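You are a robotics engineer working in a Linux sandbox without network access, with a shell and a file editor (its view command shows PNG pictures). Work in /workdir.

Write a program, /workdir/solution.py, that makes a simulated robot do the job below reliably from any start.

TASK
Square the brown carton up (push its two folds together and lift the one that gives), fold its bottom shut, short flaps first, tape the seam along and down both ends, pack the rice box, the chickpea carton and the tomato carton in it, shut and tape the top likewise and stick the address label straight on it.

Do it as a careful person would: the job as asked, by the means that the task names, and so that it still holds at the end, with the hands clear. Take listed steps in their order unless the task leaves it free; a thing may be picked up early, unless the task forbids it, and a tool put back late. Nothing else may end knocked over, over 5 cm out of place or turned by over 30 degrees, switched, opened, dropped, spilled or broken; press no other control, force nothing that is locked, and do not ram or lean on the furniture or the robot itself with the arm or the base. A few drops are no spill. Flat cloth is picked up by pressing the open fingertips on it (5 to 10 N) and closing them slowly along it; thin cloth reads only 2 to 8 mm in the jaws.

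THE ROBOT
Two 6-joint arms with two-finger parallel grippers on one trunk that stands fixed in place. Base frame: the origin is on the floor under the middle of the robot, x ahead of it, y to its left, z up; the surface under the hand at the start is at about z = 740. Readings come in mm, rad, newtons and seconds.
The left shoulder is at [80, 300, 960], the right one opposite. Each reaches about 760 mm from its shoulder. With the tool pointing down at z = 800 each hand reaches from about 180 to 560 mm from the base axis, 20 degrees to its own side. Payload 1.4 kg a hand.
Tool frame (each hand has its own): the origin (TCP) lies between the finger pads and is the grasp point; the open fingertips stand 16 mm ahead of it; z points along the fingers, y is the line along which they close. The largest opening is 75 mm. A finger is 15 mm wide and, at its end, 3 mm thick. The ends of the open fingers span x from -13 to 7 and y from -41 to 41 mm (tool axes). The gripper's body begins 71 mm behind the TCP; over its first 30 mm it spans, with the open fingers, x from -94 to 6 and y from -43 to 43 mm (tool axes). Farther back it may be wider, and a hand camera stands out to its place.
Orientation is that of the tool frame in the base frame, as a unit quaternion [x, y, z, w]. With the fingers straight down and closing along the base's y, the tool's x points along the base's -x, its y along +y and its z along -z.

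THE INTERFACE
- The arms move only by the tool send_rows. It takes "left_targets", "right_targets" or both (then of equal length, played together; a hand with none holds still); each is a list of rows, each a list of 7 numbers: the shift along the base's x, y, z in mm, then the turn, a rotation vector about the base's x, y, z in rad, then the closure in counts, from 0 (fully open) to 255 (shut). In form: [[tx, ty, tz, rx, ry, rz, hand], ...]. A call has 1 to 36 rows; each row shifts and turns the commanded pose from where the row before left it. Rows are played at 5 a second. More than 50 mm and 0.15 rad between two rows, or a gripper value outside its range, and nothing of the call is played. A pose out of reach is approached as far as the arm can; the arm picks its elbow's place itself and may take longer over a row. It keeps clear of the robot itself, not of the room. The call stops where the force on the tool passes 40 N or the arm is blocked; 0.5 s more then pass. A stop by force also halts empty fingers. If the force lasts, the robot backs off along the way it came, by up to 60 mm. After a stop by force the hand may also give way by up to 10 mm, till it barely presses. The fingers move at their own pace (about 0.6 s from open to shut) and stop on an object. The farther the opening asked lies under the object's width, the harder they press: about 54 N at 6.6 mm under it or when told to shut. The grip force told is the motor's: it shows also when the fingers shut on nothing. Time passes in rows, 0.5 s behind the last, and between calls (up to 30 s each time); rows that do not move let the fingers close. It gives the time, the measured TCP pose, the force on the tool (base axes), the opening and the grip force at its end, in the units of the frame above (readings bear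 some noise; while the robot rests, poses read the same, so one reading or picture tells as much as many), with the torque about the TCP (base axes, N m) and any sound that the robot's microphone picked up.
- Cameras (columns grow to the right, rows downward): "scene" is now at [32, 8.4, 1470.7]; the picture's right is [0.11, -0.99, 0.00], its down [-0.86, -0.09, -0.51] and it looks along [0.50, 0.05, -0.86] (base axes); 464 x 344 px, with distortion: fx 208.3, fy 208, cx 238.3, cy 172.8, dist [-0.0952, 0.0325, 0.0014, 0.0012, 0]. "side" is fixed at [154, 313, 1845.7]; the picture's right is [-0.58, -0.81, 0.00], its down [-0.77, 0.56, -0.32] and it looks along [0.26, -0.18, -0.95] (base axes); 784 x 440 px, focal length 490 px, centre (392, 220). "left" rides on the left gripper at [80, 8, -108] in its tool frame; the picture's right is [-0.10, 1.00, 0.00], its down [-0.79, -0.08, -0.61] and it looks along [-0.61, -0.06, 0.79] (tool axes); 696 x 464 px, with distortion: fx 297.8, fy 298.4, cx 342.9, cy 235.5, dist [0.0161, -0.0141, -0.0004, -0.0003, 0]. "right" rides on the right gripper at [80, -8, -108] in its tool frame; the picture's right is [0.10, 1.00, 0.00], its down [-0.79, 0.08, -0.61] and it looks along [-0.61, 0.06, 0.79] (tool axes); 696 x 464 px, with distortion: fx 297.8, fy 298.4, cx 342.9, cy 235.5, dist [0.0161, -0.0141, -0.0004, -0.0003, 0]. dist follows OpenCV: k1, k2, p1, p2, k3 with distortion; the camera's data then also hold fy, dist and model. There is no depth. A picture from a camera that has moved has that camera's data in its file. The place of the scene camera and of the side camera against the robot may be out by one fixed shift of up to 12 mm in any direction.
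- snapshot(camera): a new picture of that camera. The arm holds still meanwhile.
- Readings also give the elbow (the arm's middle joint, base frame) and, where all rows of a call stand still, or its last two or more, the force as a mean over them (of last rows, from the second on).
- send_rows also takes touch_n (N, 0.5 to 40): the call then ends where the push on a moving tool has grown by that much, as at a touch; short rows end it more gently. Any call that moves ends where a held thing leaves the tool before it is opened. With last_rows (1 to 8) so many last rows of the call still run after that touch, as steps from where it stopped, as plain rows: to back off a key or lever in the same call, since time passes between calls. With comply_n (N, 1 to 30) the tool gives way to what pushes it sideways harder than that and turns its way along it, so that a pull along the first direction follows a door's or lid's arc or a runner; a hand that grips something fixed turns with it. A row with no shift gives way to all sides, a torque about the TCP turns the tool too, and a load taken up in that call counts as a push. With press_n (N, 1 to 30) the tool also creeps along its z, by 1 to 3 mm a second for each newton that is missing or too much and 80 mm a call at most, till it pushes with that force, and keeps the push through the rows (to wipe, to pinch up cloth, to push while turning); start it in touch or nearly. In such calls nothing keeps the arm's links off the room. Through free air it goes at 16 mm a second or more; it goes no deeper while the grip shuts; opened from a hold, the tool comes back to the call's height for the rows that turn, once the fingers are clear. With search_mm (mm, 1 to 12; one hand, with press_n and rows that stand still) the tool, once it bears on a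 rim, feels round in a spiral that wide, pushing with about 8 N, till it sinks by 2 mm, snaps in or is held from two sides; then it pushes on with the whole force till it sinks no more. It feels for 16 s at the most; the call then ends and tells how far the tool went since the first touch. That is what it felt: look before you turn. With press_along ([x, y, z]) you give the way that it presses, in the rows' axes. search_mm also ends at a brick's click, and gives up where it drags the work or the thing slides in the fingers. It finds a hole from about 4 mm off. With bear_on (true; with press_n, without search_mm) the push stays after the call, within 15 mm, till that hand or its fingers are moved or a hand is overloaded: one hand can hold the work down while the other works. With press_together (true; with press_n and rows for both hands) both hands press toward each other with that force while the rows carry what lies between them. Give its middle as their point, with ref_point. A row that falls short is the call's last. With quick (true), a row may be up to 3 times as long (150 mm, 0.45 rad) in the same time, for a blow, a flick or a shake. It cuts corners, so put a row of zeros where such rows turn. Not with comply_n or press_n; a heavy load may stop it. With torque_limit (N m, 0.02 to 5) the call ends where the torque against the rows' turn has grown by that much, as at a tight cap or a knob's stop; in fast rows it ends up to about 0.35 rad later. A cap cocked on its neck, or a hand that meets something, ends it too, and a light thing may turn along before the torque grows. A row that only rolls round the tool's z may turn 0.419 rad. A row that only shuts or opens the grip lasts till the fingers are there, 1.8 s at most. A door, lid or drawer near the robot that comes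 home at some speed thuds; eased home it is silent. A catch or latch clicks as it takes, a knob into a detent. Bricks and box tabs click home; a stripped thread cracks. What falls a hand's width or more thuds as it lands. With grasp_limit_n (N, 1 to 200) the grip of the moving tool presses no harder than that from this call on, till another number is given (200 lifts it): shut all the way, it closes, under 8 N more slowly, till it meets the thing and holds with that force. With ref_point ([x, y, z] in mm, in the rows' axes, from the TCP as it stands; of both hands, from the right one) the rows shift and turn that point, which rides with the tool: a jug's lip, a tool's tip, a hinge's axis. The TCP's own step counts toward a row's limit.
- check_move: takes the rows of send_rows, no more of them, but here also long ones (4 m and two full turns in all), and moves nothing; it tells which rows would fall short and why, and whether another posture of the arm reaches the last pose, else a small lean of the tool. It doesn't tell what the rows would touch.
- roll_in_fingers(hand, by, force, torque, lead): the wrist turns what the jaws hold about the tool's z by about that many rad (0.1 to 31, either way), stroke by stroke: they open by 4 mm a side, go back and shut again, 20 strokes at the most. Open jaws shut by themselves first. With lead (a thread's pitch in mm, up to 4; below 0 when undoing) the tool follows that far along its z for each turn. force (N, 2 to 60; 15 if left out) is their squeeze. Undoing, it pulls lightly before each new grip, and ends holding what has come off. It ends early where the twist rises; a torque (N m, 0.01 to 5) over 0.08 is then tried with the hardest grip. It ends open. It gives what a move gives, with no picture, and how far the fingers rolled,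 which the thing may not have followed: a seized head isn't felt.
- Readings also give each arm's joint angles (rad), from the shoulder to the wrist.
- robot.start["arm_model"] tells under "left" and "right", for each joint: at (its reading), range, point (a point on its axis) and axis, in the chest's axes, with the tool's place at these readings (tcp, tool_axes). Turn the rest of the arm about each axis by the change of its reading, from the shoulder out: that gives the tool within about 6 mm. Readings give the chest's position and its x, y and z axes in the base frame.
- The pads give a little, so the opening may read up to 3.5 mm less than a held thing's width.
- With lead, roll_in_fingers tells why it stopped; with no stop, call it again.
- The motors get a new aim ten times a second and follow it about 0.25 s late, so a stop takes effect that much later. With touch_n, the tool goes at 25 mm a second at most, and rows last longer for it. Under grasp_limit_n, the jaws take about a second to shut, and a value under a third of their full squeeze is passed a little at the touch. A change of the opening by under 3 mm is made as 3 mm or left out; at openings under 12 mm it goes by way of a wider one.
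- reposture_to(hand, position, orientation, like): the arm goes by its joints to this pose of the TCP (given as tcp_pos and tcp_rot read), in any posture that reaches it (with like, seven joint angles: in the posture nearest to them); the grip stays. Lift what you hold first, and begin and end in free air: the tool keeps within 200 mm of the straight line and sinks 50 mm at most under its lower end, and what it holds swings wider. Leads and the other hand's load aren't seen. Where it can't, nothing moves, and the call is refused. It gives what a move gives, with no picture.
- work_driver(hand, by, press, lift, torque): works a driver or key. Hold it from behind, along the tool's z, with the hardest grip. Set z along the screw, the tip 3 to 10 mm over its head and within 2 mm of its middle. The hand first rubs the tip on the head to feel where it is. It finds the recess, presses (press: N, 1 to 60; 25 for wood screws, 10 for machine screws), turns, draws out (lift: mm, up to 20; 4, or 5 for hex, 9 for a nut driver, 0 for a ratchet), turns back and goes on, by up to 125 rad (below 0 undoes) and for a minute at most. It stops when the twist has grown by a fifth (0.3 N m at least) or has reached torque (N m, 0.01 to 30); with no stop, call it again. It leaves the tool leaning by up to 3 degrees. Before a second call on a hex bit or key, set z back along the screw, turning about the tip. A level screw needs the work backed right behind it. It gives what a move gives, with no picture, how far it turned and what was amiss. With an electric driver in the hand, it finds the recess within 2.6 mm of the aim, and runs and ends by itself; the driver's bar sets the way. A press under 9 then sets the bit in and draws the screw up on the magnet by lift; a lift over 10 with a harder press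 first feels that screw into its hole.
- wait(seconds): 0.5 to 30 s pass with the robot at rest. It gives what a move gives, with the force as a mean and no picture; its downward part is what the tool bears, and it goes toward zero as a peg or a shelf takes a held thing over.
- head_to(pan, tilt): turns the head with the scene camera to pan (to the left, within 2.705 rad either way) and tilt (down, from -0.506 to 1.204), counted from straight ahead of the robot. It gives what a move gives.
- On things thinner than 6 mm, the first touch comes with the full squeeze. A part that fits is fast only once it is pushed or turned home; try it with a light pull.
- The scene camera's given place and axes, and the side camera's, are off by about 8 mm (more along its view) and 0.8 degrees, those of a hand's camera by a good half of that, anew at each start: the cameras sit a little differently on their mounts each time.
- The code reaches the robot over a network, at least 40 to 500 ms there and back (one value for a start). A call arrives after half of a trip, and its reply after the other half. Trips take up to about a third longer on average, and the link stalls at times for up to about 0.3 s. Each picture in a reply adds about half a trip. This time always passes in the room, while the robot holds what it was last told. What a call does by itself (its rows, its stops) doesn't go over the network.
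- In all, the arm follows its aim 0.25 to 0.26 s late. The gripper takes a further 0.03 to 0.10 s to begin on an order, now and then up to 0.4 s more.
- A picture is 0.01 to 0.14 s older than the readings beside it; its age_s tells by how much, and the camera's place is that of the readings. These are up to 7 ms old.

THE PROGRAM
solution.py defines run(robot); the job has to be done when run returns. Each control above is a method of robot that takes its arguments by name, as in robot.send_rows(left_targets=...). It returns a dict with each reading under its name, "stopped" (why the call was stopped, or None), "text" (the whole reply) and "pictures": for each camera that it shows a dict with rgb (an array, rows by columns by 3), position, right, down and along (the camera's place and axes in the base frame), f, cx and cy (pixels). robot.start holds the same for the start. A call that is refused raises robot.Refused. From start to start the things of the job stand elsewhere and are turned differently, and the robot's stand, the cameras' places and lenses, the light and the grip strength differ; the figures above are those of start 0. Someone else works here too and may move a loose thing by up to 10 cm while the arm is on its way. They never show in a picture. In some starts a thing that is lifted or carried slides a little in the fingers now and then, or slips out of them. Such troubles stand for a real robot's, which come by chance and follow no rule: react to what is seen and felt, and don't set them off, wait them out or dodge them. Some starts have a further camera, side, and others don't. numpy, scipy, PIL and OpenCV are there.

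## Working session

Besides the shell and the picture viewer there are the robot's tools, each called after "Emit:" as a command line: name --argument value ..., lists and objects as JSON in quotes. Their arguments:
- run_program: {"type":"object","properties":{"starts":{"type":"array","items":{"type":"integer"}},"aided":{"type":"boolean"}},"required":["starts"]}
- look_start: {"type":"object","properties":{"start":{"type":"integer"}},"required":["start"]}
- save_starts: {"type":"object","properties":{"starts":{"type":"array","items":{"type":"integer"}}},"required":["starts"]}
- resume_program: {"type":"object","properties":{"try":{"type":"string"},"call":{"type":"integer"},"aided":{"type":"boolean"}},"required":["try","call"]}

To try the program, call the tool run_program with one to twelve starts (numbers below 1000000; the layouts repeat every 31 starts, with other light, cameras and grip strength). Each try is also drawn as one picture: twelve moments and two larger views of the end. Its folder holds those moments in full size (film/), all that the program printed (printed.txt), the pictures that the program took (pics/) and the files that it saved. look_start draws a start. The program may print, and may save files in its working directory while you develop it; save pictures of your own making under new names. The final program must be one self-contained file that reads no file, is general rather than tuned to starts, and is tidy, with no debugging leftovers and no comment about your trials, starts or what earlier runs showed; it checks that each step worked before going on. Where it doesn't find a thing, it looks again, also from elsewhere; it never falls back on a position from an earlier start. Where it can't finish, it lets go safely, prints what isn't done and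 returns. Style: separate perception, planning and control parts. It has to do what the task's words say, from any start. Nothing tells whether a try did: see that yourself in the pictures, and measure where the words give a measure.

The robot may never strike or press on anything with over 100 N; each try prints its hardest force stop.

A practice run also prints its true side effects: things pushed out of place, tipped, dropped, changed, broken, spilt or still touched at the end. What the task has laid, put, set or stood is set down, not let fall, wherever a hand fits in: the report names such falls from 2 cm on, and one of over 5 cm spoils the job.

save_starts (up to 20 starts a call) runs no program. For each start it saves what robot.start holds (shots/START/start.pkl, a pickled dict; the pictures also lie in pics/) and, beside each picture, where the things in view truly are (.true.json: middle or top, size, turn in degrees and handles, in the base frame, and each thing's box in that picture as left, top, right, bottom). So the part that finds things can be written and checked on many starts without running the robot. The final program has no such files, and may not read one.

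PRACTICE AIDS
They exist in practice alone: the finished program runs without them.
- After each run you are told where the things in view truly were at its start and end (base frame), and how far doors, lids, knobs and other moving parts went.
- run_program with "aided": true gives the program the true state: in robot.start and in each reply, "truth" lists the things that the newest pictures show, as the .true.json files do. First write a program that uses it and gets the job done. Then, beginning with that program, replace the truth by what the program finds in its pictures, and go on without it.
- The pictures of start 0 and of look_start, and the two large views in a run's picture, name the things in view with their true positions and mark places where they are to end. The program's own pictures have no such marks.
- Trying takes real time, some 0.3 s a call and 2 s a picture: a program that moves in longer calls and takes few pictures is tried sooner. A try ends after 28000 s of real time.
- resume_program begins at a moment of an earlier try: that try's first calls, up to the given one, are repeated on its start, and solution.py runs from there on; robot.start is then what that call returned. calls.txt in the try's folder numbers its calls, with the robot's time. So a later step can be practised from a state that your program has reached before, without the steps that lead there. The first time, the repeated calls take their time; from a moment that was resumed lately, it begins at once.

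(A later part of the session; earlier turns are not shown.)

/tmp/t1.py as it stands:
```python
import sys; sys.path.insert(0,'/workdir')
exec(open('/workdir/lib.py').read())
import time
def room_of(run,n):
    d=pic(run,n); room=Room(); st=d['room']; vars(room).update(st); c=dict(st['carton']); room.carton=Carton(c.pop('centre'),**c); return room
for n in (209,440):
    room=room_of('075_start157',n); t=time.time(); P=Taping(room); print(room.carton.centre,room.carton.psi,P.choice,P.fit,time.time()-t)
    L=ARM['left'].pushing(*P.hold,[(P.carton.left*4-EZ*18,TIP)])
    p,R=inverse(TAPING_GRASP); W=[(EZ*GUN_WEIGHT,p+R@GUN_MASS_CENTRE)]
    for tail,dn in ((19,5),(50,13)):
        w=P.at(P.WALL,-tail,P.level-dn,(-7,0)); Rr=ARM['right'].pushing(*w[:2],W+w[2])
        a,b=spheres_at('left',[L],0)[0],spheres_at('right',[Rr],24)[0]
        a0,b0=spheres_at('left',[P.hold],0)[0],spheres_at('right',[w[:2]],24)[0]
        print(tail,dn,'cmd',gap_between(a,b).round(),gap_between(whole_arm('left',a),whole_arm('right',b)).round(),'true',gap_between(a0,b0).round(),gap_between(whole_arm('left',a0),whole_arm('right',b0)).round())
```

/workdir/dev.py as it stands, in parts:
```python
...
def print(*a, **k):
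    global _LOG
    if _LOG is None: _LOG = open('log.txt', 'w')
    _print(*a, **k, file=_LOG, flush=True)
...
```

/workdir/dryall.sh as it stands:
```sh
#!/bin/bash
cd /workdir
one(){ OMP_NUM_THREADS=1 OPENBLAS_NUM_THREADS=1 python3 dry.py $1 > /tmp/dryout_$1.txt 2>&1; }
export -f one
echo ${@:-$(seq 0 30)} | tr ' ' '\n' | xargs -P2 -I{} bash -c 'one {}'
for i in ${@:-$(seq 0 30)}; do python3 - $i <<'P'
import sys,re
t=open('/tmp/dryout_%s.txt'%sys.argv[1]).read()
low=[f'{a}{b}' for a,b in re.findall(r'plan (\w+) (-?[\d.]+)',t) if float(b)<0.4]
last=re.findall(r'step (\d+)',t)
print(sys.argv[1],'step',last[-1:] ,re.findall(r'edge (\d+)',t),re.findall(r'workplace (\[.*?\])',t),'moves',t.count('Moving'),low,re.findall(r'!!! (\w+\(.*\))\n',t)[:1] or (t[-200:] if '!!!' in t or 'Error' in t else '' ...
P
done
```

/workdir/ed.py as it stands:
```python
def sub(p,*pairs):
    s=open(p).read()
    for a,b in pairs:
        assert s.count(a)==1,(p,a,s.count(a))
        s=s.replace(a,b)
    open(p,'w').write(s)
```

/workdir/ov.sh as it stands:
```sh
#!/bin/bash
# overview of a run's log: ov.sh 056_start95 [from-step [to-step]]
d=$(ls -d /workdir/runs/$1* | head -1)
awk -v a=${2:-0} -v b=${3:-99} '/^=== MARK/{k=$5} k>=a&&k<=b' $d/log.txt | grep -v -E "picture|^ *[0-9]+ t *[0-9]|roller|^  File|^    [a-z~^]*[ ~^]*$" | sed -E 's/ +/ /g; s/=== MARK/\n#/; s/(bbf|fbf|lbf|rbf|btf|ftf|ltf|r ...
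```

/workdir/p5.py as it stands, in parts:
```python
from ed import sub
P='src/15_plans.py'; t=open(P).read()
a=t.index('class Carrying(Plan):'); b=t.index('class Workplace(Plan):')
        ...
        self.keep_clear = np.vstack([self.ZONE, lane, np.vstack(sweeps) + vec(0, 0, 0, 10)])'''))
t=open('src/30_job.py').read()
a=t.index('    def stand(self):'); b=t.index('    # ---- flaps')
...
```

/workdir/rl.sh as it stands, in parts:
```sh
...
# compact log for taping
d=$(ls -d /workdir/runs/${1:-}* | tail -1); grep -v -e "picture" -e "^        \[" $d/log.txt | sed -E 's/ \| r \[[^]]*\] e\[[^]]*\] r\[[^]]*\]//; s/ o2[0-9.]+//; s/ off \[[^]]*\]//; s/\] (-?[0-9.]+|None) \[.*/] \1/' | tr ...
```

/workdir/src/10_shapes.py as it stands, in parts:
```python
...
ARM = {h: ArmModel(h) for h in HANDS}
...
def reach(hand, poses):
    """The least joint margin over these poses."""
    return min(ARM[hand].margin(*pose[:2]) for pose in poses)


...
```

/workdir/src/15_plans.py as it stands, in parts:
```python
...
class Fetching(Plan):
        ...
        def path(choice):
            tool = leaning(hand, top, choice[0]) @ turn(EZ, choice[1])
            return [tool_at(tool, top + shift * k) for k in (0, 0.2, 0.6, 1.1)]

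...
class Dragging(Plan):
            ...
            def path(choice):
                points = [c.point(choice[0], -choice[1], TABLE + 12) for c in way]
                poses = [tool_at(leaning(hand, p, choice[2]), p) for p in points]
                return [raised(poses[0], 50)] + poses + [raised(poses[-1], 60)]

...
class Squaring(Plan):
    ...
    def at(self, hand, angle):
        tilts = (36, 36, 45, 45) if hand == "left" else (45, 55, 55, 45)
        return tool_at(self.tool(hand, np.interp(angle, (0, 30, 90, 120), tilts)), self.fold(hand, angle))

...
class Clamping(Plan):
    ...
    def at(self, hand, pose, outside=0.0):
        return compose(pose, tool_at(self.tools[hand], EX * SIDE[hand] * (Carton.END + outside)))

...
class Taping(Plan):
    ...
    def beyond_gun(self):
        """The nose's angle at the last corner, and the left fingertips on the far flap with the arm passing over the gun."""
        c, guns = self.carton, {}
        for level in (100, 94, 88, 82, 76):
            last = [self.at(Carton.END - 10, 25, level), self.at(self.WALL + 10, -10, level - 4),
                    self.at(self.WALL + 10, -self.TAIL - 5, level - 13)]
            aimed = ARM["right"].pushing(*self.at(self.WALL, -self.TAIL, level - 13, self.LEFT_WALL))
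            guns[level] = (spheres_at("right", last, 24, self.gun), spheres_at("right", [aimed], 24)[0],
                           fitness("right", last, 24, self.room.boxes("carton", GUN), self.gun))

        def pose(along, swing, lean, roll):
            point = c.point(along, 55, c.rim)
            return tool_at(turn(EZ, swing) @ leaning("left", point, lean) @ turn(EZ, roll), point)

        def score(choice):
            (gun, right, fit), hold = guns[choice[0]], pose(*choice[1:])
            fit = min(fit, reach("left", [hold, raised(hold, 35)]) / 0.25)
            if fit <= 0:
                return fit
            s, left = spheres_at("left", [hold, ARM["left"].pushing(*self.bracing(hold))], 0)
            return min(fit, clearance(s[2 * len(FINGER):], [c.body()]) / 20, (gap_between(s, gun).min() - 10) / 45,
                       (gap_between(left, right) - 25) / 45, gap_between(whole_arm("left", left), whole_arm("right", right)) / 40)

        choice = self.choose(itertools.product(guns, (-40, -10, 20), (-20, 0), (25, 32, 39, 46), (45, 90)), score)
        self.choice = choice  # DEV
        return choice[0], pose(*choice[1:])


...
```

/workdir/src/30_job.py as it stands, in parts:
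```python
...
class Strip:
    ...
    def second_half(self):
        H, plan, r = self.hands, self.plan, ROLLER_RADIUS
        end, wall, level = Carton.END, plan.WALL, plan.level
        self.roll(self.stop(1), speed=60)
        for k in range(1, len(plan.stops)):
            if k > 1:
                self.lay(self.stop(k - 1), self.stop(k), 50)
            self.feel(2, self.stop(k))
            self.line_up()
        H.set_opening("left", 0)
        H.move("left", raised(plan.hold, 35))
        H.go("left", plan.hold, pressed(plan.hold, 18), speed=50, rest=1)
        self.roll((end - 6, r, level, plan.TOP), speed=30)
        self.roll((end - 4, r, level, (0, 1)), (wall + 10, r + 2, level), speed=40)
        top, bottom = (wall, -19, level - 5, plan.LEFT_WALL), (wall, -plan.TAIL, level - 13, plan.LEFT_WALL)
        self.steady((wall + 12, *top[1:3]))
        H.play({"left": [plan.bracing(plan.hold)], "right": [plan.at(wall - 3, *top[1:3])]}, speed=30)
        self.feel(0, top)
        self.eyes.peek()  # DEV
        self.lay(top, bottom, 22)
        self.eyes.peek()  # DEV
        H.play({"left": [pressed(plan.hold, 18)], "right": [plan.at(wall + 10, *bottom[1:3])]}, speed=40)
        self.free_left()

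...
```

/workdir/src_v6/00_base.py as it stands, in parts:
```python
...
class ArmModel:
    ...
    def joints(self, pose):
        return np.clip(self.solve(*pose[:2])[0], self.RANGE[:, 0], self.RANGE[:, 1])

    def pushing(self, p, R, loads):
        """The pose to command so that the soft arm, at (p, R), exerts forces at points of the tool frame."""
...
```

```bash
cd /workdir && cat >> /tmp/t1.py <<'E'
    for h,dn in ((-22,6),(-19,5),(-19,6),(-19,7),(14,0)):
        w=P.at(P.WALL+12,h,P.level-dn); c=ARM['right'].pushing(*w[:2],W)
        print('  ',h,dn,round(reach('right',[w]),3),round(reach('right',[c]),3),np.round(ARM['right'].joints(c)*100))
print(ARM['right'].RANGE.T*100)
E
python3 /tmp/t1.py; sed -n 60,121p src/00_base.py
```

```text
[ 456.3 -105.6  875.5] 96.75356506997132 (100, -40, -20, 39, 90) 0.8696744218676393 0.2407517433166504
19 5 cmd 76.0 43.0 true 86.0 46.0
50 13 cmd 74.0 43.0 true 84.0 45.0
   -22 6 0.217 0.214 [ 124.  131.   86.  -63.   45. -169.]
   -19 5 0.214 0.211 [ 124.  132.   85.  -63.   45. -171.]
   -19 6 0.219 0.216 [ 124.  131.   86.  -62.   45. -169.]
   -19 7 0.224 0.221 [ 124.  130.   87.  -62.   45. -167.]
   14 0 0.217 0.214 [ 124.  129.   86.  -61.   45. -179.]
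[ 464.  -106.1  792.2] 94.53794345705137 (88, -40, -20, 32, 90) 0.6327803103363123 0.22486090660095215
19 5 cmd 58.0 53.0 true 68.0 61.0
50 13 cmd 54.0 54.0 true 63.0 60.0
   -22 6 0.123 0.121 [ 120.  145.   72.  -63.   45. -148.]
   -19 5 0.112 0.11 [ 120.  146.   71.  -62.   45. -150.]
   -19 6 0.126 0.124 [ 120.  144.   73.  -63.   45. -148.]
   -19 7 0.141 0.139 [ 120.  142.   75.  -63.   45. -146.]
   14 0 0.086 0.084 [ 120.  145.   66.  -57.   45. -159.]
[[-258.3 -153.6    3.5 -153.6    3.5 -205.9]
 [ 258.3  205.9  305.4  153.6  310.7  205.9]]
def wrap(deg, period=360.0):
    return (deg + period / 2) % period - period / 2


class ArmModel:
    """Closed-form kinematics of one arm, elbow up."""
    RANGE = np.array([[-2.583, 2.583], [-1.536, 2.059], [0.035, 3.054],
                      [-1.536, 1.536], [0.035, 3.107], [-2.059, 2.059]])
    UPPER, FORE, BEND = 264.0, float(np.hypot(245.0, 60.0)), float(np.arctan2(60.0, 245.0))
    SPRING = np.array([330.0, 330.0, 330.0, 13.5, 13.3, 9.5])  # N m per rad

    def __init__(self, hand):
        self.base = vec(60.0, 300.0 * SIDE[hand], 960.0)

    def solve(self, p, R):
        """Joint angles, and the least distance to a joint's end (rad; below 0: out of reach)."""
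        x, z = R[:, 0], R[:, 2]
        wrist = p - 166.3 * z - 44.0 * x
        d = wrist - self.base
        q1 = np.arctan2(d[1], d[0])
        r, t = vec(np.cos(q1), np.sin(q1), 0), vec(-np.sin(q1), np.cos(q1), 0)
        pitch = np.arctan2(z @ r, z[2]) % (2 * np.pi)
        a = np.sin(pitch) * r + np.cos(pitch) * EZ
        q5 = np.pi / 2 + np.arcsin(np.clip(z @ t, -1, 1))
        x0 = np.cos(pitch) * r - np.sin(pitch) * EZ
        q6 = np.arctan2(-x0 @ R[:, 1], x0 @ x)
        j4 = wrist - 74.0 * a
        shoulder = self.base + 20.0 * r
        e = j4 - shoulder
        dist = np.linalg.norm(e)
        c = (dist ** 2 - self.UPPER ** 2 - self.FORE ** 2) / (2 * self.UPPER * self.FORE)
        bend = np.arccos(np.clip(c, -1, 1))
        q2 = np.arctan2(e @ r, e[2]) - np.arctan2(self.FORE * np.sin(bend), self.UPPER + self.FORE * np.cos(bend))
        q3 = bend + self.BEND
        q = vec(q1, q2, q3, pitch - q2 - q3, q5, q6)
        margin = min(np.min(q - self.RANGE[:, 0]), np.min(self.RANGE[:, 1] - q),
                     (self.UPPER + self.FORE - 3 - dist) / 100.0)
        return q, margin

    def margin(self, p, R):
        return self.solve(p, R)[1]

    def links(self, q):
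        """Tool position and orientation, elbow, fourth joint and wrist at joint angles (any leading shape)."""
        q = np.moveaxis(np.asarray(q, float), -1, 0)[..., None]
        r, t = np.cos(q[0]) * EX + np.sin(q[0]) * EY, np.cos(q[0]) * EY - np.sin(q[0]) * EX
        along = lambda angle: np.sin(angle) * r + np.cos(angle) * EZ
        elbow = self.base + 20 * r + self.UPPER * along(q[1])
        j4 = elbow + self.FORE * along(q[1] + q[2] - self.BEND)
        a, b = along(q[1] + q[2] + q[3]), along(q[1] + q[2] + q[3] + np.pi / 2)
        wrist = j4 + 74 * a
        z, c = np.sin(q[4]) * a - np.cos(q[4]) * t, np.cos(q[4]) * a + np.sin(q[4]) * t
        x, y = np.cos(q[5]) * b + np.sin(q[5]) * c, np.cos(q[5]) * c - np.sin(q[5]) * b
        return wrist + 166.3 * z + 44 * x, np.stack([x, y, z], -1), elbow, j4, wrist

    def place(self, q):
        """The tool pose at these joint angles."""
        return self.links(q)[:2]

    def joints(self, pose):
        return np.clip(self.solve(*pose[:2])[0], self.RANGE[:, 0], self.RANGE[:, 1])
```

```bash
cd /workdir && cat > /tmp/e1.py <<'E'
import sys; sys.path.insert(0,'/workdir')
from ed import sub
sub('src/15_plans.py',
('''self.at(self.WALL + 10, -10, level - 4),
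                    self.at(self.WALL + 10, -self.TAIL - 5, level - 13)]''','''self.at(self.WALL + 10, 14, level - 3),
                    self.at(self.WALL + 10, -self.TAIL - 5, level - 13)]'''))
sub('src/30_job.py',
('(wall + 10, r + 2, level), speed=40)','(wall + 10, r + 2, level - 3), speed=40)'),
('(wall, -19, level - 5, plan.LEFT_WALL)','(wall, -19, level - 7, plan.LEFT_WALL)'))
E
python3 /tmp/e1.py && python3 /tmp/t1.py | grep -v "^  " && ./mk.sh && ./dryall.sh 14 15 | cut -c1-200
```

```text
[ 456.3 -105.6  875.5] 96.75356506997132 (100, -40, -20, 39, 90) 0.8696744218676393 0.2291548252105713
19 5 cmd 76.0 43.0 true 86.0 46.0
50 13 cmd 74.0 43.0 true 84.0 45.0
[ 464.  -106.1  792.2] 94.53794345705137 (88, -40, -20, 32, 90) 0.6857726614381505 0.23392152786254883
19 5 cmd 58.0 53.0 true 68.0 61.0
50 13 cmd 54.0 54.0 true 63.0 60.0
[[-258.3 -153.6    3.5 -153.6    3.5 -205.9]
 [ 258.3  205.9  305.4  153.6  310.7  205.9]]
14 step ['16'] ['276'] ['[380. -25.  90.]'] moves 4 []  []
15 step ['16'] ['284'] ['[472. -25.  90.]'] moves 4 []  []
```

Emit:
run_program --starts '[200,201,202,203,204,205,206,207]' --aided true

```text
start 200: the program ran to its end; ended at 220 s after 108 calls; force stops 0; side effects: none; picture: runs/076_start200/film.png
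truly, at the start (base frame, mm): rice box middle [414.0, 457.0, 760.0], turned 92.0 degrees; brown carton inside top [412.0, 100.0, 828.0], turned -86.0 degrees; chickpea carton middle [366.0, 315.0, 761.0], turned -6.0 degrees; tomato carton middle [452.0, -457.0, 759.0], turned -31.0 degrees; address label middle [542.0, 345.0, 815.0], turned -61.0 degrees; brown carton back bottom flap middle [375.0, -73.0, 752.0], turned to 0.0 degrees (shut 90.0, open 0.0); brown carton front bottom flap middle [363.0, 97.0, 742.0], turned to 0.0 degrees (shut 90.0, open 0.0); brown carton left bottom flap middle [365.0, 132.0, 749.0], turned to 0.0 degrees (shut 90.0, open 0.0); brown carton back wall middle [468.0, -66.0, 752.0], turned to 178.0 degrees (shut 90.0, open 0.0); brown carton left wall middle [454.0, 138.0, 749.0], turned to 2.0 degrees (shut 90.0, open 0.0); brown carton back top flap middle [562.0, -60.0, 752.0], turned to 0.0 degrees (shut 90.0, open 0.0); brown carton front top flap middle [550.0, 110.0, 742.0], turned to 0.0 degrees (shut 90.0, open 0.0); brown carton left top flap middle [544.0, 144.0, 749.0], turned to 0.0 degrees (shut 90.0, open 0.0); label feeder middle [565.0, 358.0, 777.0], turned -61.0 degrees
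truly, at the end (base frame, mm): brown carton middle [341.0, 14.0, 876.0], turned -108.0 degrees; rice box middle [414.0, 457.0, 760.0], turned 92.0 degrees; brown carton inside top [424.0, -12.0, 921.0], turned -108.0 degrees; chickpea carton middle [320.0, 439.0, 761.0], turned -92.0 degrees; tomato carton middle [537.0, -462.0, 759.0], turned -89.0 degrees; address label middle [542.0, 345.0, 815.0], turned -61.0 degrees; red tape gun middle [353.0, -610.0, 769.0], turned 17.0 degrees; label feeder middle [565.0, 358.0, 777.0], turned -61.0 degrees; brown carton right bottom flap middle [387.0, -127.0, 966.0], turned to -0.0 degrees (shut 90.0, open 0.0)
truly, parts that move: brown carton back bottom flap turns from 90 (shut) to 0 (open) degrees: 0 at the start, 0 to 0 on the way, 0 at the end; brown carton front bottom flap turns from 90 (shut) to 0 (open) degrees: 0 at the start, 0 to 0.1 on the way, 0.1 at the end; brown carton left bottom flap turns from 90 (shut) to 0 (open) degrees: 0 at the start, 0 to 0 on the way, -0 at the end; brown carton back wall turns from 90 (shut) to 0 (open) degrees: 178 at the start, 45 to 178 on the way, 89.3 at the end; brown carton left wall turns from 90 (shut) to 0 (open) degrees: 2 at the start, 2 to 135 on the way, 90.7 at the end; brown carton back top flap turns from 90 (shut) to 0 (open) degrees: 0 at the start, 0 to 0.4 on the way, 0.4 at the end; brown carton front top flap turns from 90 (shut) to 0 (open) degrees: 0 at the start, 0 to 8.3 on the way, 1.3 at the end; brown carton left top flap turns from 90 (shut) to 0 (open) degrees: 0 at the start, 0 to 0 on the way, 0 at the end

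start 201: the program ran to its end; ended at 230 s after 118 calls; force stops 0; side effects: none; picture: runs/076_start201/film.png
truly, at the start (base frame, mm): rice box middle [374.0, 452.0, 760.0], turned -170.0 degrees; brown carton inside top [474.0, 171.0, 828.0], turned -82.0 degrees; chickpea carton middle [414.0, 358.0, 761.0], turned -6.0 degrees; tomato carton middle [511.0, -324.0, 759.0], turned -173.0 degrees; address label middle [584.0, 454.0, 815.0], turned -101.0 degrees; brown carton back bottom flap middle [450.0, -4.0, 752.0], turned to 0.0 degrees (shut 90.0, open 0.0); brown carton right bottom flap middle [459.0, -38.0, 745.0], turned to -0.0 degrees (shut 90.0, open 0.0); brown carton front bottom flap middle [425.0, 164.0, 742.0], turned to 0.0 degrees (shut 90.0, open 0.0); brown carton back wall middle [543.0, 10.0, 752.0], turned to 178.0 degrees (shut 90.0, open 0.0); brown carton left bottom flap middle [424.0, 199.0, 749.0], turned to 0.0 degrees (shut 90.0, open 0.0); red tape gun middle [522.0, -190.0, 769.0], turned 8.0 degrees; brown carton left wall middle [513.0, 213.0, 749.0], turned to 2.0 degrees (shut 90.0, open 0.0); brown carton back top flap middle [636.0, 24.0, 752.0], turned to 0.0 degrees (shut 90.0, open 0.0)
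truly, at the end (base frame, mm): brown carton middle [414.0, -35.0, 876.0], turned -34.0 degrees; rice box middle [374.0, 452.0, 760.0], turned -170.0 degrees; brown carton inside top [463.0, 37.0, 921.0], turned -34.0 degrees; chickpea carton middle [361.0, 344.0, 761.0], turned 17.0 degrees; tomato carton middle [317.0, -396.0, 759.0], turned 179.0 degrees; address label middle [584.0, 454.0, 815.0], turned -101.0 degrees; red tape gun middle [340.0, -556.0, 769.0], turned 15.0 degrees
truly, parts that move: brown carton back bottom flap turns from 90 (shut) to 0 (open) degrees: 0 at the start, 0 to 0 on the way, 0 at the end; brown carton right bottom flap turns from 90 (shut) to 0 (open) degrees: -0 at the start, -0 to -0 on the way, -0 at the end; brown carton front bottom flap turns from 90 (shut) to 0 (open) degrees: 0 at the start, 0 to 0.1 on the way, 0 at the end; brown carton back wall turns from 90 (shut) to 0 (open) degrees: 178 at the start, 45 to 178 on the way, 122.7 at the end; brown carton left bottom flap turns from 90 (shut) to 0 (open) degrees: 0 at the start, 0 to 0 on the way, 0 at the end; brown carton left wall turns from 90 (shut) to 0 (open) degrees: 2 at the start, 2 to 135 on the way, 57.3 at the end; brown carton back top flap turns from 90 (shut) to 0 (open) degrees: 0 at the start, 0 to 3 on the way, 0.9 at the end; brown carton left top flap turns from 90 (shut) to 0 (open) degrees: 0 at the start, 0 to 0 on the way, 0 at the end

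start 202: the program ran to its end; ended at 475 s after 200 calls; force stops 1, the hardest at 40 N; side effects: none; picture: runs/076_start202/film.png
truly, at the start (base frame, mm): brown carton middle [364.0, 56.0, 742.0], turned -79.0 degrees; rice box middle [329.0, 274.0, 760.0], turned -136.0 degrees; brown carton inside top [320.0, 47.0, 828.0], turned -79.0 degrees; chickpea carton middle [459.0, 298.0, 761.0], turned 107.0 degrees; tomato carton middle [357.0, -562.0, 759.0], turned 72.0 degrees; address label middle [577.0, 229.0, 815.0], turned -101.0 degrees; brown carton back bottom flap middle [305.0, -129.0, 752.0], turned to 0.0 degrees (shut 90.0, open 0.0); brown carton front bottom flap middle [272.0, 37.0, 742.0], turned to 0.0 degrees (shut 90.0, open 0.0); brown carton left bottom flap middle [269.0, 72.0, 749.0], turned to 0.0 degrees (shut 90.0, open 0.0); brown carton back wall middle [397.0, -111.0, 752.0], turned to 178.0 degrees (shut 90.0, open 0.0); brown carton left wall middle [357.0, 90.0, 749.0], turned to 2.0 degrees (shut 90.0, open 0.0); brown carton left top flap middle [445.0, 108.0, 749.0], turned to 0.0 degrees (shut 90.0, open 0.0); brown carton back top flap middle [489.0, -92.0, 752.0], turned to 0.0 degrees (shut 90.0, open 0.0); brown carton front top flap middle [456.0, 74.0, 742.0], turned to 0.0 degrees (shut 90.0, open 0.0); label feeder middle [603.0, 224.0, 777.0], turned -101.0 degrees; red tape gun middle [443.0, -368.0, 769.0], turned -2.0 degrees
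truly, at the end (base frame, mm): brown carton middle [365.0, -119.0, 876.0], turned -83.0 degrees; rice box middle [329.0, 274.0, 760.0], turned -136.0 degrees; chickpea carton middle [538.0, 396.0, 761.0], turned 104.0 degrees; tomato carton middle [354.0, -559.0, 759.0], turned 71.0 degrees; address label middle [577.0, 229.0, 815.0], turned -101.0 degrees; red tape gun middle [299.0, -706.0, 769.0], turned 2.0 degrees; brown carton right bottom flap middle [463.0, -189.0, 916.0], turned to 99.7 degrees (shut 90.0, open 0.0); brown carton front bottom flap middle [399.0, -114.0, 954.0], turned to 51.4 degrees (shut 90.0, open 0.0)
truly, parts that move: brown carton back bottom flap turns from 90 (shut) to 0 (open) degrees: 0 at the start, -1 to 75.2 on the way, 39.1 at the end; brown carton front bottom flap turns from 90 (shut) to 0 (open) degrees: 0 at the start, 0 to 90.5 on the way, 51.4 at the end; brown carton left bottom flap turns from 90 (shut) to 0 (open) degrees: 0 at the start, 0 to 172 on the way, 96.9 at the end; brown carton back wall turns from 90 (shut) to 0 (open) degrees: 178 at the start, 45 to 178 on the way, 92.3 at the end; brown carton left wall turns from 90 (shut) to 0 (open) degrees: 2 at the start, 2 to 135 on the way, 87.7 at the end; brown carton left top flap turns from 90 (shut) to 0 (open) degrees: 0 at the start, 0 to 12.3 on the way, 1.1 at the end; brown carton back top flap turns from 90 (shut) to 0 (open) degrees: 0 at the start, -7.6 to 4.3 on the way, 0.4 at the end; brown carton front top flap turns from 90 (shut) to 0 (open) degrees: 0 at the start, -1.3 to 1.4 on the way, 1 at the end

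start 203: the program ran to its end; ended at 617 s after 349 calls; force stops 0; side effects: none; picture: runs/076_start203/film.png
truly, at the start (base frame, mm): brown carton middle [431.0, 8.0, 742.0], turned -93.0 degrees; rice box middle [438.0, 331.0, 760.0], turned 9.0 degrees; brown carton inside top [386.0, 10.0, 828.0], turned -93.0 degrees; chickpea carton middle [378.0, 179.0, 761.0], turned -3.0 degrees; tomato carton middle [423.0, -521.0, 759.0], turned -170.0 degrees; address label middle [618.0, 220.0, 815.0], turned -95.0 degrees; brown carton back bottom flap middle [328.0, -156.0, 752.0], turned to 0.0 degrees (shut 90.0, open 0.0); brown carton back wall middle [422.0, -162.0, 752.0], turned to 178.0 degrees (shut 90.0, open 0.0); brown carton front bottom flap middle [337.0, 13.0, 742.0], turned to 0.0 degrees (shut 90.0, open 0.0); brown carton left bottom flap middle [343.0, 48.0, 749.0], turned to 0.0 degrees (shut 90.0, open 0.0); brown carton left wall middle [433.0, 43.0, 749.0], turned to 2.0 degrees (shut 90.0, open 0.0); brown carton back top flap middle [515.0, -167.0, 752.0], turned to 0.0 degrees (shut 90.0, open 0.0); brown carton front top flap middle [525.0, 3.0, 742.0], turned to 0.0 degrees (shut 90.0, open 0.0); brown carton left top flap middle [523.0, 38.0, 749.0], turned to 0.0 degrees (shut 90.0, open 0.0); red tape gun middle [471.0, -356.0, 769.0], turned 12.0 degrees; label feeder middle [643.0, 218.0, 777.0], turned -95.0 degrees
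truly, at the end (base frame, mm): brown carton middle [527.0, -295.0, 792.0], turned -102.0 degrees; rice box middle [495.0, -24.0, 760.0], turned -104.0 degrees; chickpea carton middle [359.0, 417.0, 761.0], turned 15.0 degrees; tomato carton middle [423.0, -521.0, 759.0], turned -170.0 degrees; address label middle [618.0, 221.0, 815.0], turned -95.0 degrees; brown carton right top flap middle [411.0, -423.0, 874.0], turned to -35.4 degrees (shut 90.0, open 0.0); brown carton right wall middle [415.0, -398.0, 792.0], turned to 87.7 degrees (shut 90.0, open 0.0); brown carton back top flap middle [356.0, -264.0, 886.0], turned to 0.7 degrees (shut 90.0, open 0.0); red tape gun middle [418.0, -658.0, 769.0], turned 13.0 degrees; brown carton back wall middle [356.0, -264.0, 792.0], turned to 92.3 degrees (shut 90.0, open 0.0); brown carton right bottom flap middle [423.0, -356.0, 746.0], turned to 89.9 degrees (shut 90.0, open 0.0); brown carton front top flap middle [527.0, -295.0, 886.0], turned to -0.3 degrees (shut 90.0, open 0.0); brown carton back bottom flap middle [398.0, -273.0, 742.0], turned to 90.1 degrees (shut 90.0, open 0.0); brown carton front bottom flap middle [485.0, -286.0, 742.0], turned to 90.2 degrees (shut 90.0, open 0.0)
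truly, parts that move: brown carton back bottom flap turns from 90 (shut) to 0 (open) degrees: 0 at the start, 0 to 90.4 on the way, 90.1 at the end; brown carton back wall turns from 90 (shut) to 0 (open) degrees: 178 at the start, 45 to 178 on the way, 92.3 at the end; brown carton front bottom flap turns from 90 (shut) to 0 (open) degrees: 0 at the start, -1 to 90.4 on the way, 90.2 at the end; brown carton left bottom flap turns from 90 (shut) to 0 (open) degrees: 0 at the start, 0 to 172 on the way, 89.9 at the end; brown carton left wall turns from 90 (shut) to 0 (open) degrees: 2 at the start, 2 to 135 on the way, 87.7 at the end; brown carton back top flap turns from 90 (shut) to 0 (open) degrees: 0 at the start, -10.1 to 2.3 on the way, 0.7 at the end; brown carton front top flap turns from 90 (shut) to 0 (open) degrees: 0 at the start, -1 to 1.6 on the way, -0.3 at the end; brown carton left top flap turns from 90 (shut) to 0 (open) degrees: 0 at the start, -132.9 to 15.6 on the way, -72.6 at the end

start 204: the program ran to its end; ended at 366 s after 186 calls; force stops 0; side effects: none; picture: runs/076_start204/film.png
truly, at the start (base frame, mm): brown carton middle [407.0, -79.0, 742.0], turned -65.0 degrees; rice box middle [382.0, 315.0, 760.0], turned 99.0 degrees; brown carton inside top [366.0, -98.0, 828.0], turned -65.0 degrees; chickpea carton middle [462.0, 138.0, 761.0], turned 8.0 degrees; tomato carton middle [414.0, -560.0, 759.0], turned 146.0 degrees; address label middle [504.0, 272.0, 815.0], turned -89.0 degrees; brown carton left bottom flap middle [310.0, -85.0, 749.0], turned to 0.0 degrees (shut 90.0, open 0.0); brown carton front bottom flap middle [322.0, -119.0, 742.0], turned to 0.0 degrees (shut 90.0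, open 0.0); brown carton back bottom flap middle [394.0, -272.0, 752.0], turned to 0.0 degrees (shut 90.0, open 0.0); brown carton left wall middle [392.0, -47.0, 749.0], turned to 2.0 degrees (shut 90.0, open 0.0); brown carton back wall middle [479.0, -232.0, 752.0], turned to 178.0 degrees (shut 90.0, open 0.0); brown carton left top flap middle [473.0, -9.0, 749.0], turned to 0.0 degrees (shut 90.0, open 0.0); brown carton front top flap middle [492.0, -39.0, 742.0], turned to 0.0 degrees (shut 90.0, open 0.0); brown carton back top flap middle [564.0, -192.0, 752.0], turned to 0.0 degrees (shut 90.0, open 0.0); label feeder middle [530.0, 273.0, 777.0], turned -89.0 degrees; red tape gun middle [503.0, -429.0, 769.0], turned 1.0 degrees
truly, at the end (base frame, mm): brown carton middle [370.0, -118.0, 876.0], turned -83.0 degrees; rice box middle [539.0, 431.0, 760.0], turned 103.0 degrees; chickpea carton middle [384.0, 455.0, 761.0], turned 15.0 degrees; tomato carton middle [414.0, -560.0, 759.0], turned 146.0 degrees; address label middle [504.0, 272.0, 815.0], turned -89.0 degrees; red tape gun middle [315.0, -706.0, 769.0], turned 15.0 degrees; brown carton right bottom flap middle [467.0, -190.0, 920.0], turned to 94.8 degrees (shut 90.0, open 0.0); label feeder middle [530.0, 273.0, 777.0], turned -89.0 degrees; brown carton front bottom flap middle [403.0, -115.0, 955.0], turned to 50.3 degrees (shut 90.0, open 0.0)
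truly, parts that move: brown carton left bottom flap turns from 90 (shut) to 0 (open) degrees: 0 at the start, 0 to 172 on the way, 93.7 at the end; brown carton front bottom flap turns from 90 (shut) to 0 (open) degrees: 0 at the start, 0 to 90.4 on the way, 50.3 at the end; brown carton back bottom flap turns from 90 (shut) to 0 (open) degrees: 0 at the start, -1 to 90.4 on the way, 50.3 at the end; brown carton left wall turns from 90 (shut) to 0 (open) degrees: 2 at the start, 2 to 135 on the way, 87.7 at the end; brown carton back wall turns from 90 (shut) to 0 (open) degrees: 178 at the start, 45 to 178 on the way, 92.3 at the end; brown carton left top flap turns from 90 (shut) to 0 (open) degrees: 0 at the start, 0 to 8 on the way, 1.1 at the end; brown carton front top flap turns from 90 (shut) to 0 (open) degrees: 0 at the start, -0.1 to 1.2 on the way, 0.8 at the end; brown carton back top flap turns from 90 (shut) to 0 (open) degrees: 0 at the start, -4.4 to 4.2 on the way, 0.7 at the end

start 205: the program ran to its end; ended at 334 s after 169 calls; force stops 0; side effects: none; picture: runs/076_start205/film.png
truly, at the start (base frame, mm): brown carton middle [465.0, 7.0, 742.0], turned -90.0 degrees; rice box middle [364.0, 353.0, 760.0], turned -29.0 degrees; brown carton inside top [420.0, 7.0, 828.0], turned -90.0 degrees; chickpea carton middle [410.0, 175.0, 761.0], turned 12.0 degrees; tomato carton middle [390.0, -547.0, 759.0], turned -129.0 degrees; address label middle [570.0, 258.0, 815.0], turned -90.0 degrees; brown carton left bottom flap middle [375.0, 43.0, 749.0], turned to 0.0 degrees (shut 90.0, open 0.0); brown carton back bottom flap middle [371.0, -162.0, 752.0], turned to 0.0 degrees (shut 90.0, open 0.0); brown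 carton front bottom flap middle [371.0, 7.0, 742.0], turned to 0.0 degrees (shut 90.0, open 0.0); brown carton left wall middle [465.0, 43.0, 749.0], turned to 2.0 degrees (shut 90.0, open 0.0); brown carton back wall middle [465.0, -162.0, 752.0], turned to 178.0 degrees (shut 90.0, open 0.0); brown carton left top flap middle [555.0, 43.0, 749.0], turned to 0.0 degrees (shut 90.0, open 0.0); label feeder middle [596.0, 257.0, 777.0], turned -90.0 degrees; brown carton front top flap middle [559.0, 7.0, 742.0], turned to 0.0 degrees (shut 90.0, open 0.0); brown carton back top flap middle [559.0, -162.0, 752.0], turned to 0.0 degrees (shut 90.0, open 0.0)
truly, at the end (base frame, mm): brown carton middle [383.0, -112.0, 876.0], turned -83.0 degrees; rice box middle [342.0, 356.0, 760.0], turned -92.0 degrees; brown carton inside top [469.0, -101.0, 921.0], turned -83.0 degrees; chickpea carton middle [479.0, 437.0, 761.0], turned 13.0 degrees; tomato carton middle [390.0, -547.0, 759.0], turned -129.0 degrees; address label middle [570.0, 258.0, 815.0], turned -90.0 degrees; red tape gun middle [374.0, -703.0, 769.0], turned 18.0 degrees; brown carton right bottom flap middle [481.0, -182.0, 921.0], turned to 92.5 degrees (shut 90.0, open 0.0)
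truly, parts that move: brown carton left bottom flap turns from 90 (shut) to 0 (open) degrees: 0 at the start, 0 to 172 on the way, 94.2 at the end; brown carton back bottom flap turns from 90 (shut) to 0 (open) degrees: 0 at the start, -1.4 to 90.3 on the way, 50.3 at the end; brown carton front bottom flap turns from 90 (shut) to 0 (open) degrees: 0 at the start, -1.5 to 90.4 on the way, 50.1 at the end; brown carton left wall turns from 90 (shut) to 0 (open) degrees: 2 at the start, 2 to 135 on the way, 87.7 at the end; brown carton back wall turns from 90 (shut) to 0 (open) degrees: 178 at the start, 45 to 178 on the way, 92.3 at the end; brown carton left top flap turns from 90 (shut) to 0 (open) degrees: 0 at the start, 0 to 6.5 on the way, 1.1 at the end; brown carton front top flap turns from 90 (shut) to 0 (open) degrees: 0 at the start, -1.6 to 2 on the way, 0.9 at the end; brown carton back top flap turns from 90 (shut) to 0 (open) degrees: 0 at the start, -3.3 to 4 on the way, 0.5 at the end

start 206: the program ran to its end; ended at 290 s after 130 calls; force stops 0; side effects: none; picture: runs/076_start206/film.png
truly, at the start (base frame, mm): brown carton middle [498.0, -26.0, 742.0], turned -85.0 degrees; rice box middle [381.0, 338.0, 760.0], turned 3.0 degrees; brown carton inside top [454.0, -30.0, 828.0], turned -85.0 degrees; chickpea carton middle [424.0, 209.0, 761.0], turned 163.0 degrees; tomato carton middle [335.0, -531.0, 759.0], turned 114.0 degrees; address label middle [658.0, 221.0, 815.0], turned -88.0 degrees; brown carton front bottom flap middle [405.0, -34.0, 742.0], turned to 0.0 degrees (shut 90.0, open 0.0); brown carton back bottom flap middle [419.0, -203.0, 752.0], turned to 0.0 degrees (shut 90.0, open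 0.0); brown carton left bottom flap middle [406.0, 2.0, 749.0], turned to 0.0 degrees (shut 90.0, open 0.0); brown carton left wall middle [496.0, 9.0, 749.0], turned to 2.0 degrees (shut 90.0, open 0.0); brown carton back wall middle [512.0, -195.0, 752.0], turned to 178.0 degrees (shut 90.0, open 0.0); brown carton front top flap middle [592.0, -19.0, 742.0], turned to 0.0 degrees (shut 90.0, open 0.0); brown carton left top flap middle [585.0, 16.0, 749.0], turned to 0.0 degrees (shut 90.0, open 0.0); brown carton back top flap middle [606.0, -188.0, 752.0], turned to 0.0 degrees (shut 90.0, open 0.0); red tape gun middle [556.0, -405.0, 769.0], turned 7.0 degrees
truly, at the end (base frame, mm): brown carton middle [460.0, 129.0, 742.0], turned -110.0 degrees; rice box middle [381.0, 338.0, 760.0], turned 3.0 degrees; brown carton inside top [419.0, 144.0, 828.0], turned -110.0 degrees; chickpea carton middle [536.0, 398.0, 761.0], turned 151.0 degrees; tomato carton middle [335.0, -531.0, 759.0], turned 114.0 degrees; address label middle [658.0, 221.0, 815.0], turned -88.0 degrees; red tape gun middle [451.0, -613.0, 769.0], turned 28.0 degrees; brown carton left bottom flap middle [392.0, 203.0, 786.0], turned to 0.0 degrees (shut 90.0, open 0.0); brown carton front bottom flap middle [372.0, 161.0, 742.0], turned to 0.5 degrees (shut 90.0, open 0.0)
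truly, parts that move: brown carton front bottom flap turns from 90 (shut) to 0 (open) degrees: 0 at the start, 0 to 0.5 on the way, 0.5 at the end; brown carton back bottom flap turns from 90 (shut) to 0 (open) degrees: 0 at the start, 0 to 0.1 on the way, 0.1 at the end; brown carton left bottom flap turns from 90 (shut) to 0 (open) degrees: 0 at the start, 0 to 0 on the way, 0 at the end; brown carton left wall turns from 90 (shut) to 0 (open) degrees: 2 at the start, 2 to 100 on the way, 28.4 at the end; brown carton back wall turns from 90 (shut) to 0 (open) degrees: 178 at the start, 80 to 178 on the way, 151.6 at the end; brown carton front top flap turns from 90 (shut) to 0 (open) degrees: 0 at the start, 0 to 0.1 on the way, 0.1 at the end; brown carton left top flap turns from 90 (shut) to 0 (open) degrees: 0 at the start, 0 to 8.6 on the way, 1.3 at the end; brown carton back top flap turns from 90 (shut) to 0 (open) degrees: 0 at the start, -0.6 to 0.1 on the way, -0.6 at the end

start 207: the program ran to its end; ended at 611 s after 288 calls; force stops 0; side effects: kit gun is still touched; picture: runs/076_start207/film.png
truly, at the start (base frame, mm): brown carton middle [475.0, 42.0, 742.0], turned -95.0 degrees; rice box middle [429.0, 337.0, 760.0], turned 175.0 degrees; brown carton inside top [431.0, 46.0, 828.0], turned -95.0 degrees; chickpea carton middle [481.0, 252.0, 761.0], turned 6.0 degrees; tomato carton middle [356.0, -520.0, 759.0], turned 80.0 degrees; address label middle [635.0, 267.0, 815.0], turned -123.0 degrees; brown carton left bottom flap middle [389.0, 85.0, 749.0], turned to 0.0 degrees (shut 90.0, open 0.0); brown carton front bottom flap middle [382.0, 50.0, 742.0], turned to 0.0 degrees (shut 90.0, open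 0.0); brown carton left wall middle [479.0, 77.0, 749.0], turned to 2.0 degrees (shut 90.0, open 0.0); brown carton left top flap middle [568.0, 70.0, 749.0], turned to 0.0 degrees (shut 90.0, open 0.0); red tape gun middle [471.0, -345.0, 769.0], turned -13.0 degrees; brown carton front top flap middle [569.0, 34.0, 742.0], turned to 0.0 degrees (shut 90.0, open 0.0); label feeder middle [656.0, 253.0, 777.0], turned -123.0 degrees; brown carton back bottom flap middle [367.0, -119.0, 752.0], turned to 0.0 degrees (shut 90.0, open 0.0); brown carton back wall middle [461.0, -127.0, 752.0], turned to 178.0 degrees (shut 90.0, open 0.0); brown carton right bottom flap middle [368.0, -154.0, 745.0], turned to -0.0 degrees (shut 90.0, open 0.0)
truly, at the end (base frame, mm): brown carton middle [335.0, -69.0, 876.0], turned -95.0 degrees; rice box middle [351.0, 341.0, 760.0], turned -179.0 degrees; brown carton inside top [422.0, -77.0, 921.0], turned -95.0 degrees; chickpea carton middle [474.0, 433.0, 761.0], turned 0.0 degrees; tomato carton middle [356.0, -520.0, 759.0], turned 80.0 degrees; address label middle [635.0, 267.0, 815.0], turned -123.0 degrees; red tape gun middle [466.0, -356.0, 1140.0], turned 93.0 degrees; brown carton right bottom flap middle [416.0, -159.0, 923.0], turned to 90.6 degrees (shut 90.0, open 0.0); brown carton back bottom flap middle [483.0, -89.0, 963.0], turned to 34.5 degrees (shut 90.0, open 0.0); brown carton front bottom flap middle [365.0, -72.0, 958.0], turned to 44.7 degrees (shut 90.0, open 0.0); brown carton back wall middle [508.0, -91.0, 876.0], turned to 92.3 degrees (shut 90.0, open 0.0); brown carton left bottom flap middle [427.0, -2.0, 919.0], turned to 95.6 degrees (shut 90.0, open 0.0)
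truly, parts that move: brown carton left bottom flap turns from 90 (shut) to 0 (open) degrees: 0 at the start, 0 to 172 on the way, 95.6 at the end; brown carton front bottom flap turns from 90 (shut) to 0 (open) degrees: 0 at the start, -1.5 to 90.5 on the way, 44.7 at the end; brown carton left wall turns from 90 (shut) to 0 (open) degrees: 2 at the start, 2 to 135 on the way, 87.7 at the end; brown carton left top flap turns from 90 (shut) to 0 (open) degrees: 0 at the start, 0 to 2.5 on the way, 1 at the end; brown carton front top flap turns from 90 (shut) to 0 (open) degrees: 0 at the start, -2.8 to 2.3 on the way, 1.1 at the end; brown carton back bottom flap turns from 90 (shut) to 0 (open) degrees: 0 at the start, -1.8 to 74.7 on the way, 34.5 at the end; brown carton back wall turns from 90 (shut) to 0 (open) degrees: 178 at the start, 45 to 178 on the way, 92.3 at the end; brown carton right bottom flap turns from 90 (shut) to 0 (open) degrees: -0 at the start, -0 to 168.8 on the way, 90.6 at the end
```

```bash
cd /workdir; for s in 200 201 202 203 204 205 206 207; do echo "== $s"; grep -E "MARK|!!! [A-Z]|NO RIP|SLIP|taped|share" runs/076_start$s/log.txt | sed -E 's/=== MARK ([0-9]+) step ([0-9]+).* t ([0-9]+)/#\2@\1/' | tr '\n' ' ' | sed -E 's/ +/ /g; s/Failure//g' | cut -c1-700; echo; done
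```

```text
== 200
#0@0 #1@6 !!! Dropped('the right hand lost what it held') #2@59 #3@93 SLIP [251.8 250.2 250.1 250. 244.8 241. ] !!! Dropped('the carton has left the hands') #4@108 !!! ('no way found for creasing') !!! ('no way found for creasing') !!! ('no way found for creasing') 

== 201
#0@0 #1@6 #2@48 #3@82 SLIP [230.4 202.2] !!! Dropped('the carton has left the hands') SLIP [224.2 199.5] !!! Dropped('the carton has left the hands') !!! ('no way found for carrying') !!! ('no way found for carrying') 

== 202
#0@0 #1@6 #2@36 #3@71 #4@85 #5@99 #6@167 !!! ('the tape gun is not in the fingers as it should be') !!! ('no way found for fetching') !!! ('no way found for fetching') 

== 203
#0@0 #1@6 #2@50 #3@85 #4@119 #5@133 #6@189 taped 1.0 #7@267 #8@305 #9@315 share rice box 0.156 #10@340 !!! ('the carton is not to be seen') !!! ('the carton is not to be seen') !!! ('the carton is not to be seen') 

== 204
#0@0 #1@6 #2@56 #3@91 #4@105 #5@119 #6@175 !!! ('no way found for fetching') !!! ('no way found for fetching') !!! ('no way found for fetching') 

== 205
#0@0 #1@6 #2@48 #3@82 #4@96 #5@110 #6@166 !!! ('no way found for fetching') !!! ('no way found for fetching') !!! ('no way found for fetching') 

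== 206
#0@0 #1@6 #2@38 !!! ('the carton is not to be seen') #3@74 !!! ('no way found for standing') SLIP [218.3 190.7] !!! Dropped('the carton has left the hands') SLIP [217.5 189.9] !!! Dropped('the carton has left the hands') SLIP [218.1 191.6] !!! Dropped('the carton has left the hands') SLIP [218.3 190.7] !!! Dropped('the carton has left the hands') 

== 207
#0@0 #1@6 #2@48 #3@82 #4@96 #5@109 #6@177 NO RIP !!! ('the tape does not run') !!! ('no way found for taping') NO RIP !!! ('the tape does not run') 
```

```bash
cd /workdir && ./ov.sh 076_start200 1 4 1500; awk '/MARK.*step 3/,/MARK.*step 4/' runs/076_start200/log.txt | grep -v picture | cut -c1-230
```

```text
|# 6 step 1 make room t 8| Workplace 0.61| workplace [380. -25. 90.]| Moving 0.42| saw chic [367 313 -5] [0.79, 0.96] ERR [ 1.4 -1.9 1.3] 1| saw chic [367 312 -5] [0.82, 0.97] ERR [ 1.2 -2.6 0.8] 0| rests 2.3000086065885625| saw chic [326 437 -92] [0.81] ERR [ 6.2 -1.9 -0. ] 0| Moving 1.0| saw toma [ 449 -453 -33] [0.85, 0.82] ERR [-2.9 4.2 -4.2] -1| saw toma [ 451 -454 -33] [0.84, 0.92] ERR [-1.4 3.1 -4.6] -1|!!! Dropped('the right hand lost what it held')| saw toma [ 534 -460 -64] [0.75] ERR [ 1.1 4.1 -0. ] 2| Workplace 0.61| workplace [380. -25. 90.]| Moving 1.0| saw toma [ 531 -462 -68] [0.86, 0.93] ERR [-2. 1.9 -4.1] -1| saw toma [ 532 -463 -68] [0.86, 0.92] ERR [-0.8 0.7 -4. ] -1| rests -3.1999921928409094| saw toma [ 538 -459 -87] [0.76] ERR [ 0.8 3.4 -0. ] 1| Moving 1.0| saw tape [ 553 -280 -6] [0.56, 0.83] ERR [ -2.5 -3.5 -10.8] -1| saw tape [ 556 -282 -6] [0.47, 0.84] ERR [ 0.8 -5.2 -11.7] -1| rests -1.5999926722761302| saw tape [ 353 -602 18] [0.78] ERR [ 0.4 8.2 -0. ] 0
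# 59 step 2 square the carton t 114| C=0 tip 0 [457.9 100.9] 94.5 (6145 0.78 0.89) | Dragging 0.97| moved=False tip 0 [459.2 101.1] 94.2 (5802 0.83 0.93) (5802 0.83 0.93) ERR [ 2.6 -2. ] 0.2 miss 5 lw=2 rw=2| level {'left': np.float64(-2.926270912215614), 'right': np.float64(0.6737290877844089)}| C=0 tip 0 [390.9 -14.7] 90.8 (5836 0.91 0.69) ERR [3.3 0.6] 0.2 miss 5 lw=2 rw=2| Squaring 1.0| moved=False tip 0 [386.6 -15.2] 92.1 (6797 0.86 0.84) (6797 0.86 0.84) ERR [-1. 0.] 1.4 miss 5 lw=2 rw=2| drift {'left': array([ 0.2, 21.8, 7.4]), 'right': array([-0.1, 26.8, 6.4])} 9.486291501015216 span 410.99922730275404| span 405.2 of 410.0| span 402.3 of 409.6| span 395.0 of 405.6| span 374.7 of 380.9| span 283.6 of 296.1| faces 0 1.27 0.0 0.01| C=0 tip 0 [383.2 14.2] 88.8 skew 9 (6680 0.78 0.92) (4321 0.56 0.08) (4768 0.64 0.07) (5636 0.76 0.15) ERR [-3.3 11.7] -0.7 miss 24 lw=73 rw=73
# 93 step 3 stand it bottom up t 186| Standing 0.39| moved=False tip 0 [383.4 15. ] 88.5 skew 9 (6621 0.77 0.80) (6621 0.77 0.80) ERR [-3.1 8. ] -2.1 miss 27 lw=73 rw=73| SLIP [251.8 250.2 250.1 250. 244.8 241. ]| faces 0 0.66 -0.0 0.01| faces 90 0.69 0.01 -0.01| C=1 tip 0 [474.9 -22.2] 72.7 skew 1 (6606 0.82 0.61) (6590 0.82 0.63) (6946 0.78 0.76) (6946 0.78 0.76) ERR [ 56.9 -12.6] 0.8 miss 185 lw=90 rw=90| faces 0 0.67 -0.0 -0.0| faces 90 0.69 0.01 -0.0| C=1 tip 0 [474.1 -23.3] 72.7 skew 1 (6594 0.82 0.65) (6586 0.82 0.67) (6947 0.78 0.82) (6944 0.78 0.81) ERR [130.4 -28.8] -56.5 miss 134 |!!! Dropped('the carton has left the hands')
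# 108 step 4 fold the short bottom flaps t 219| Creasing -1.01|!!! Failure('no way found for creasing')| Creasing -1.01|!!! Failure('no way found for creasing')| Creasing -1.01|!!! Failure('no way found for creasing')|!!! es=1 if DRY else 3)| mark(J, k, name); J.persist(step, tries)| return step()| paths = self.approach(lambda: Creasing(room, np.linspace(-22, 152, 11))).paths| = planner().checked()| raise Failure("no way found for " + type(self).__name__.lower())|<run_path>.Failure: no way found for creasing||

=== MARK 93 step 3 stand it bottom up t 186
    plan Standing 0.39
 94 t192.0 | l [384 191 830] e[-0.7 -0.1 0.9] r[0 0 0] F[0 1 1] o59.9 
 95 t195.6 | r [376 -188 830] e[-0.1 1.7 2. ] r[0 0 0] F[1 0 -2] o59.4 
   moved=False tip 0 [383.4  15. ] 88.5 skew 9  (6621 0.77 0.80) (6621 0.77 0.80) ERR [-3.1  8. ] -2.1 miss 27 bbf=0 bw=106 fbf=0 ftf=0 lbf=0 ltf=0 lw=73 rbf=0 rtf=0 rw=73
 97 t198.2 | l [384 161 830] e[1.1 0.8 1.6] r[0 0 0] F[0 3 1] o59.9 | r [377 -133 830] e[-1. -1.3 0.3] r[0 0 0] F[0 -2 2] o59.6 
 98 t200.3 | l [386 156 831] e[0. 0. 0.] r[0 0 0] F[0 8 0] o59.9 | r [376 -127 830] e[0. 0. 0.] r[0 0 0] F[-1 -8 2] o59.4 
 99 t202.0 | l [390 154 858] e[0. 0. 0.] r[0 0 0] F[2 9 -3] o59.9 | r [373 -127 862] e[0. 0. 0.] r[0 0 0] F[-3 -9 -1] o59.4 
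100 t203.5 | l [389 151 894] e[0. 0. 0.] r[0 0 0] F[1 10 -3] o59.9 | r [376 -130 903] e[0. 0. 0.] r[0 0 0] F[-3 -10 -1] o59.4 
101 t205.0 | l [388 148 916] e[0. 0. 0.] r[0 0 0] F[1 12 -2] o59.9 | r [380 -133 924] e[0. 0. 0.] r[0 0 0] F[-1 -11 -1] o59.4 
102 t206.6 | l [387 142 921] e[0. 0. 0.] r[0 0 0] F[-1 4 -1] o59.9 | r [382 -134 925] e[0. 0. 0.] r[0 0 0] F[0 -4 0] o59.6 
103 t208.2 | l [392 138 913] e[0. 0. 0.] r[0 0 0] F[3 8 1] o59.9 | r [384 -135 908] e[0. 0. 0.] r[0 0 0] F[-1 -8 1] o59.6 
   SLIP [251.8 250.2 250.1 250.  244.8 241. ]
104 t210.4 | l [394 213 913] e[-7.7 -3.6 -8.7] r[2 2 -1] F[0 0 1] o59.9 | r [381 -210 908] e[0.6 1.5 -3.3] r[-1 0 0] F[0 0 1] o59.4 
     faces 0 0.66 -0.0 0.01
     faces 90 0.69 0.01 -0.01
   C=1 tip 0 [474.9 -22.2] 72.7 skew 1  (6606 0.82 0.61) (6590 0.82 0.63) (6946 0.78 0.76) (6946 0.78 0.76) ERR [ 56.9 -12.6] 0.8 miss 185 bbf=0 bw=89 fbf=0 ftf=1 lbf=0 ltf=0 lw=90 rbf=0 rtf=0 rw=90
106 t215.2 | l [230 520 990] e[2.1 -1.3 -0.2] r[0 0 1] F[-1 -1 0] o59.9 
107 t219.3 | r [230 -520 990] e[-1.6 0.7 0.8] r[0 0 -1] F[1 -1 1] o59.4 
     faces 0 0.67 -0.0 -0.0
     faces 90 0.69 0.01 -0.0
   C=1 tip 0 [474.1 -23.3] 72.7 skew 1  (6594 0.82 0.65) (6586 0.82 0.67) (6947 0.78 0.82) (6944 0.78 0.81) ERR [130.4 -28.8] -56.5 miss 134 rbf=0
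!!! Dropped('the carton has left the hands')
=== MARK 108 step 4 fold the short bottom flaps t 219
```

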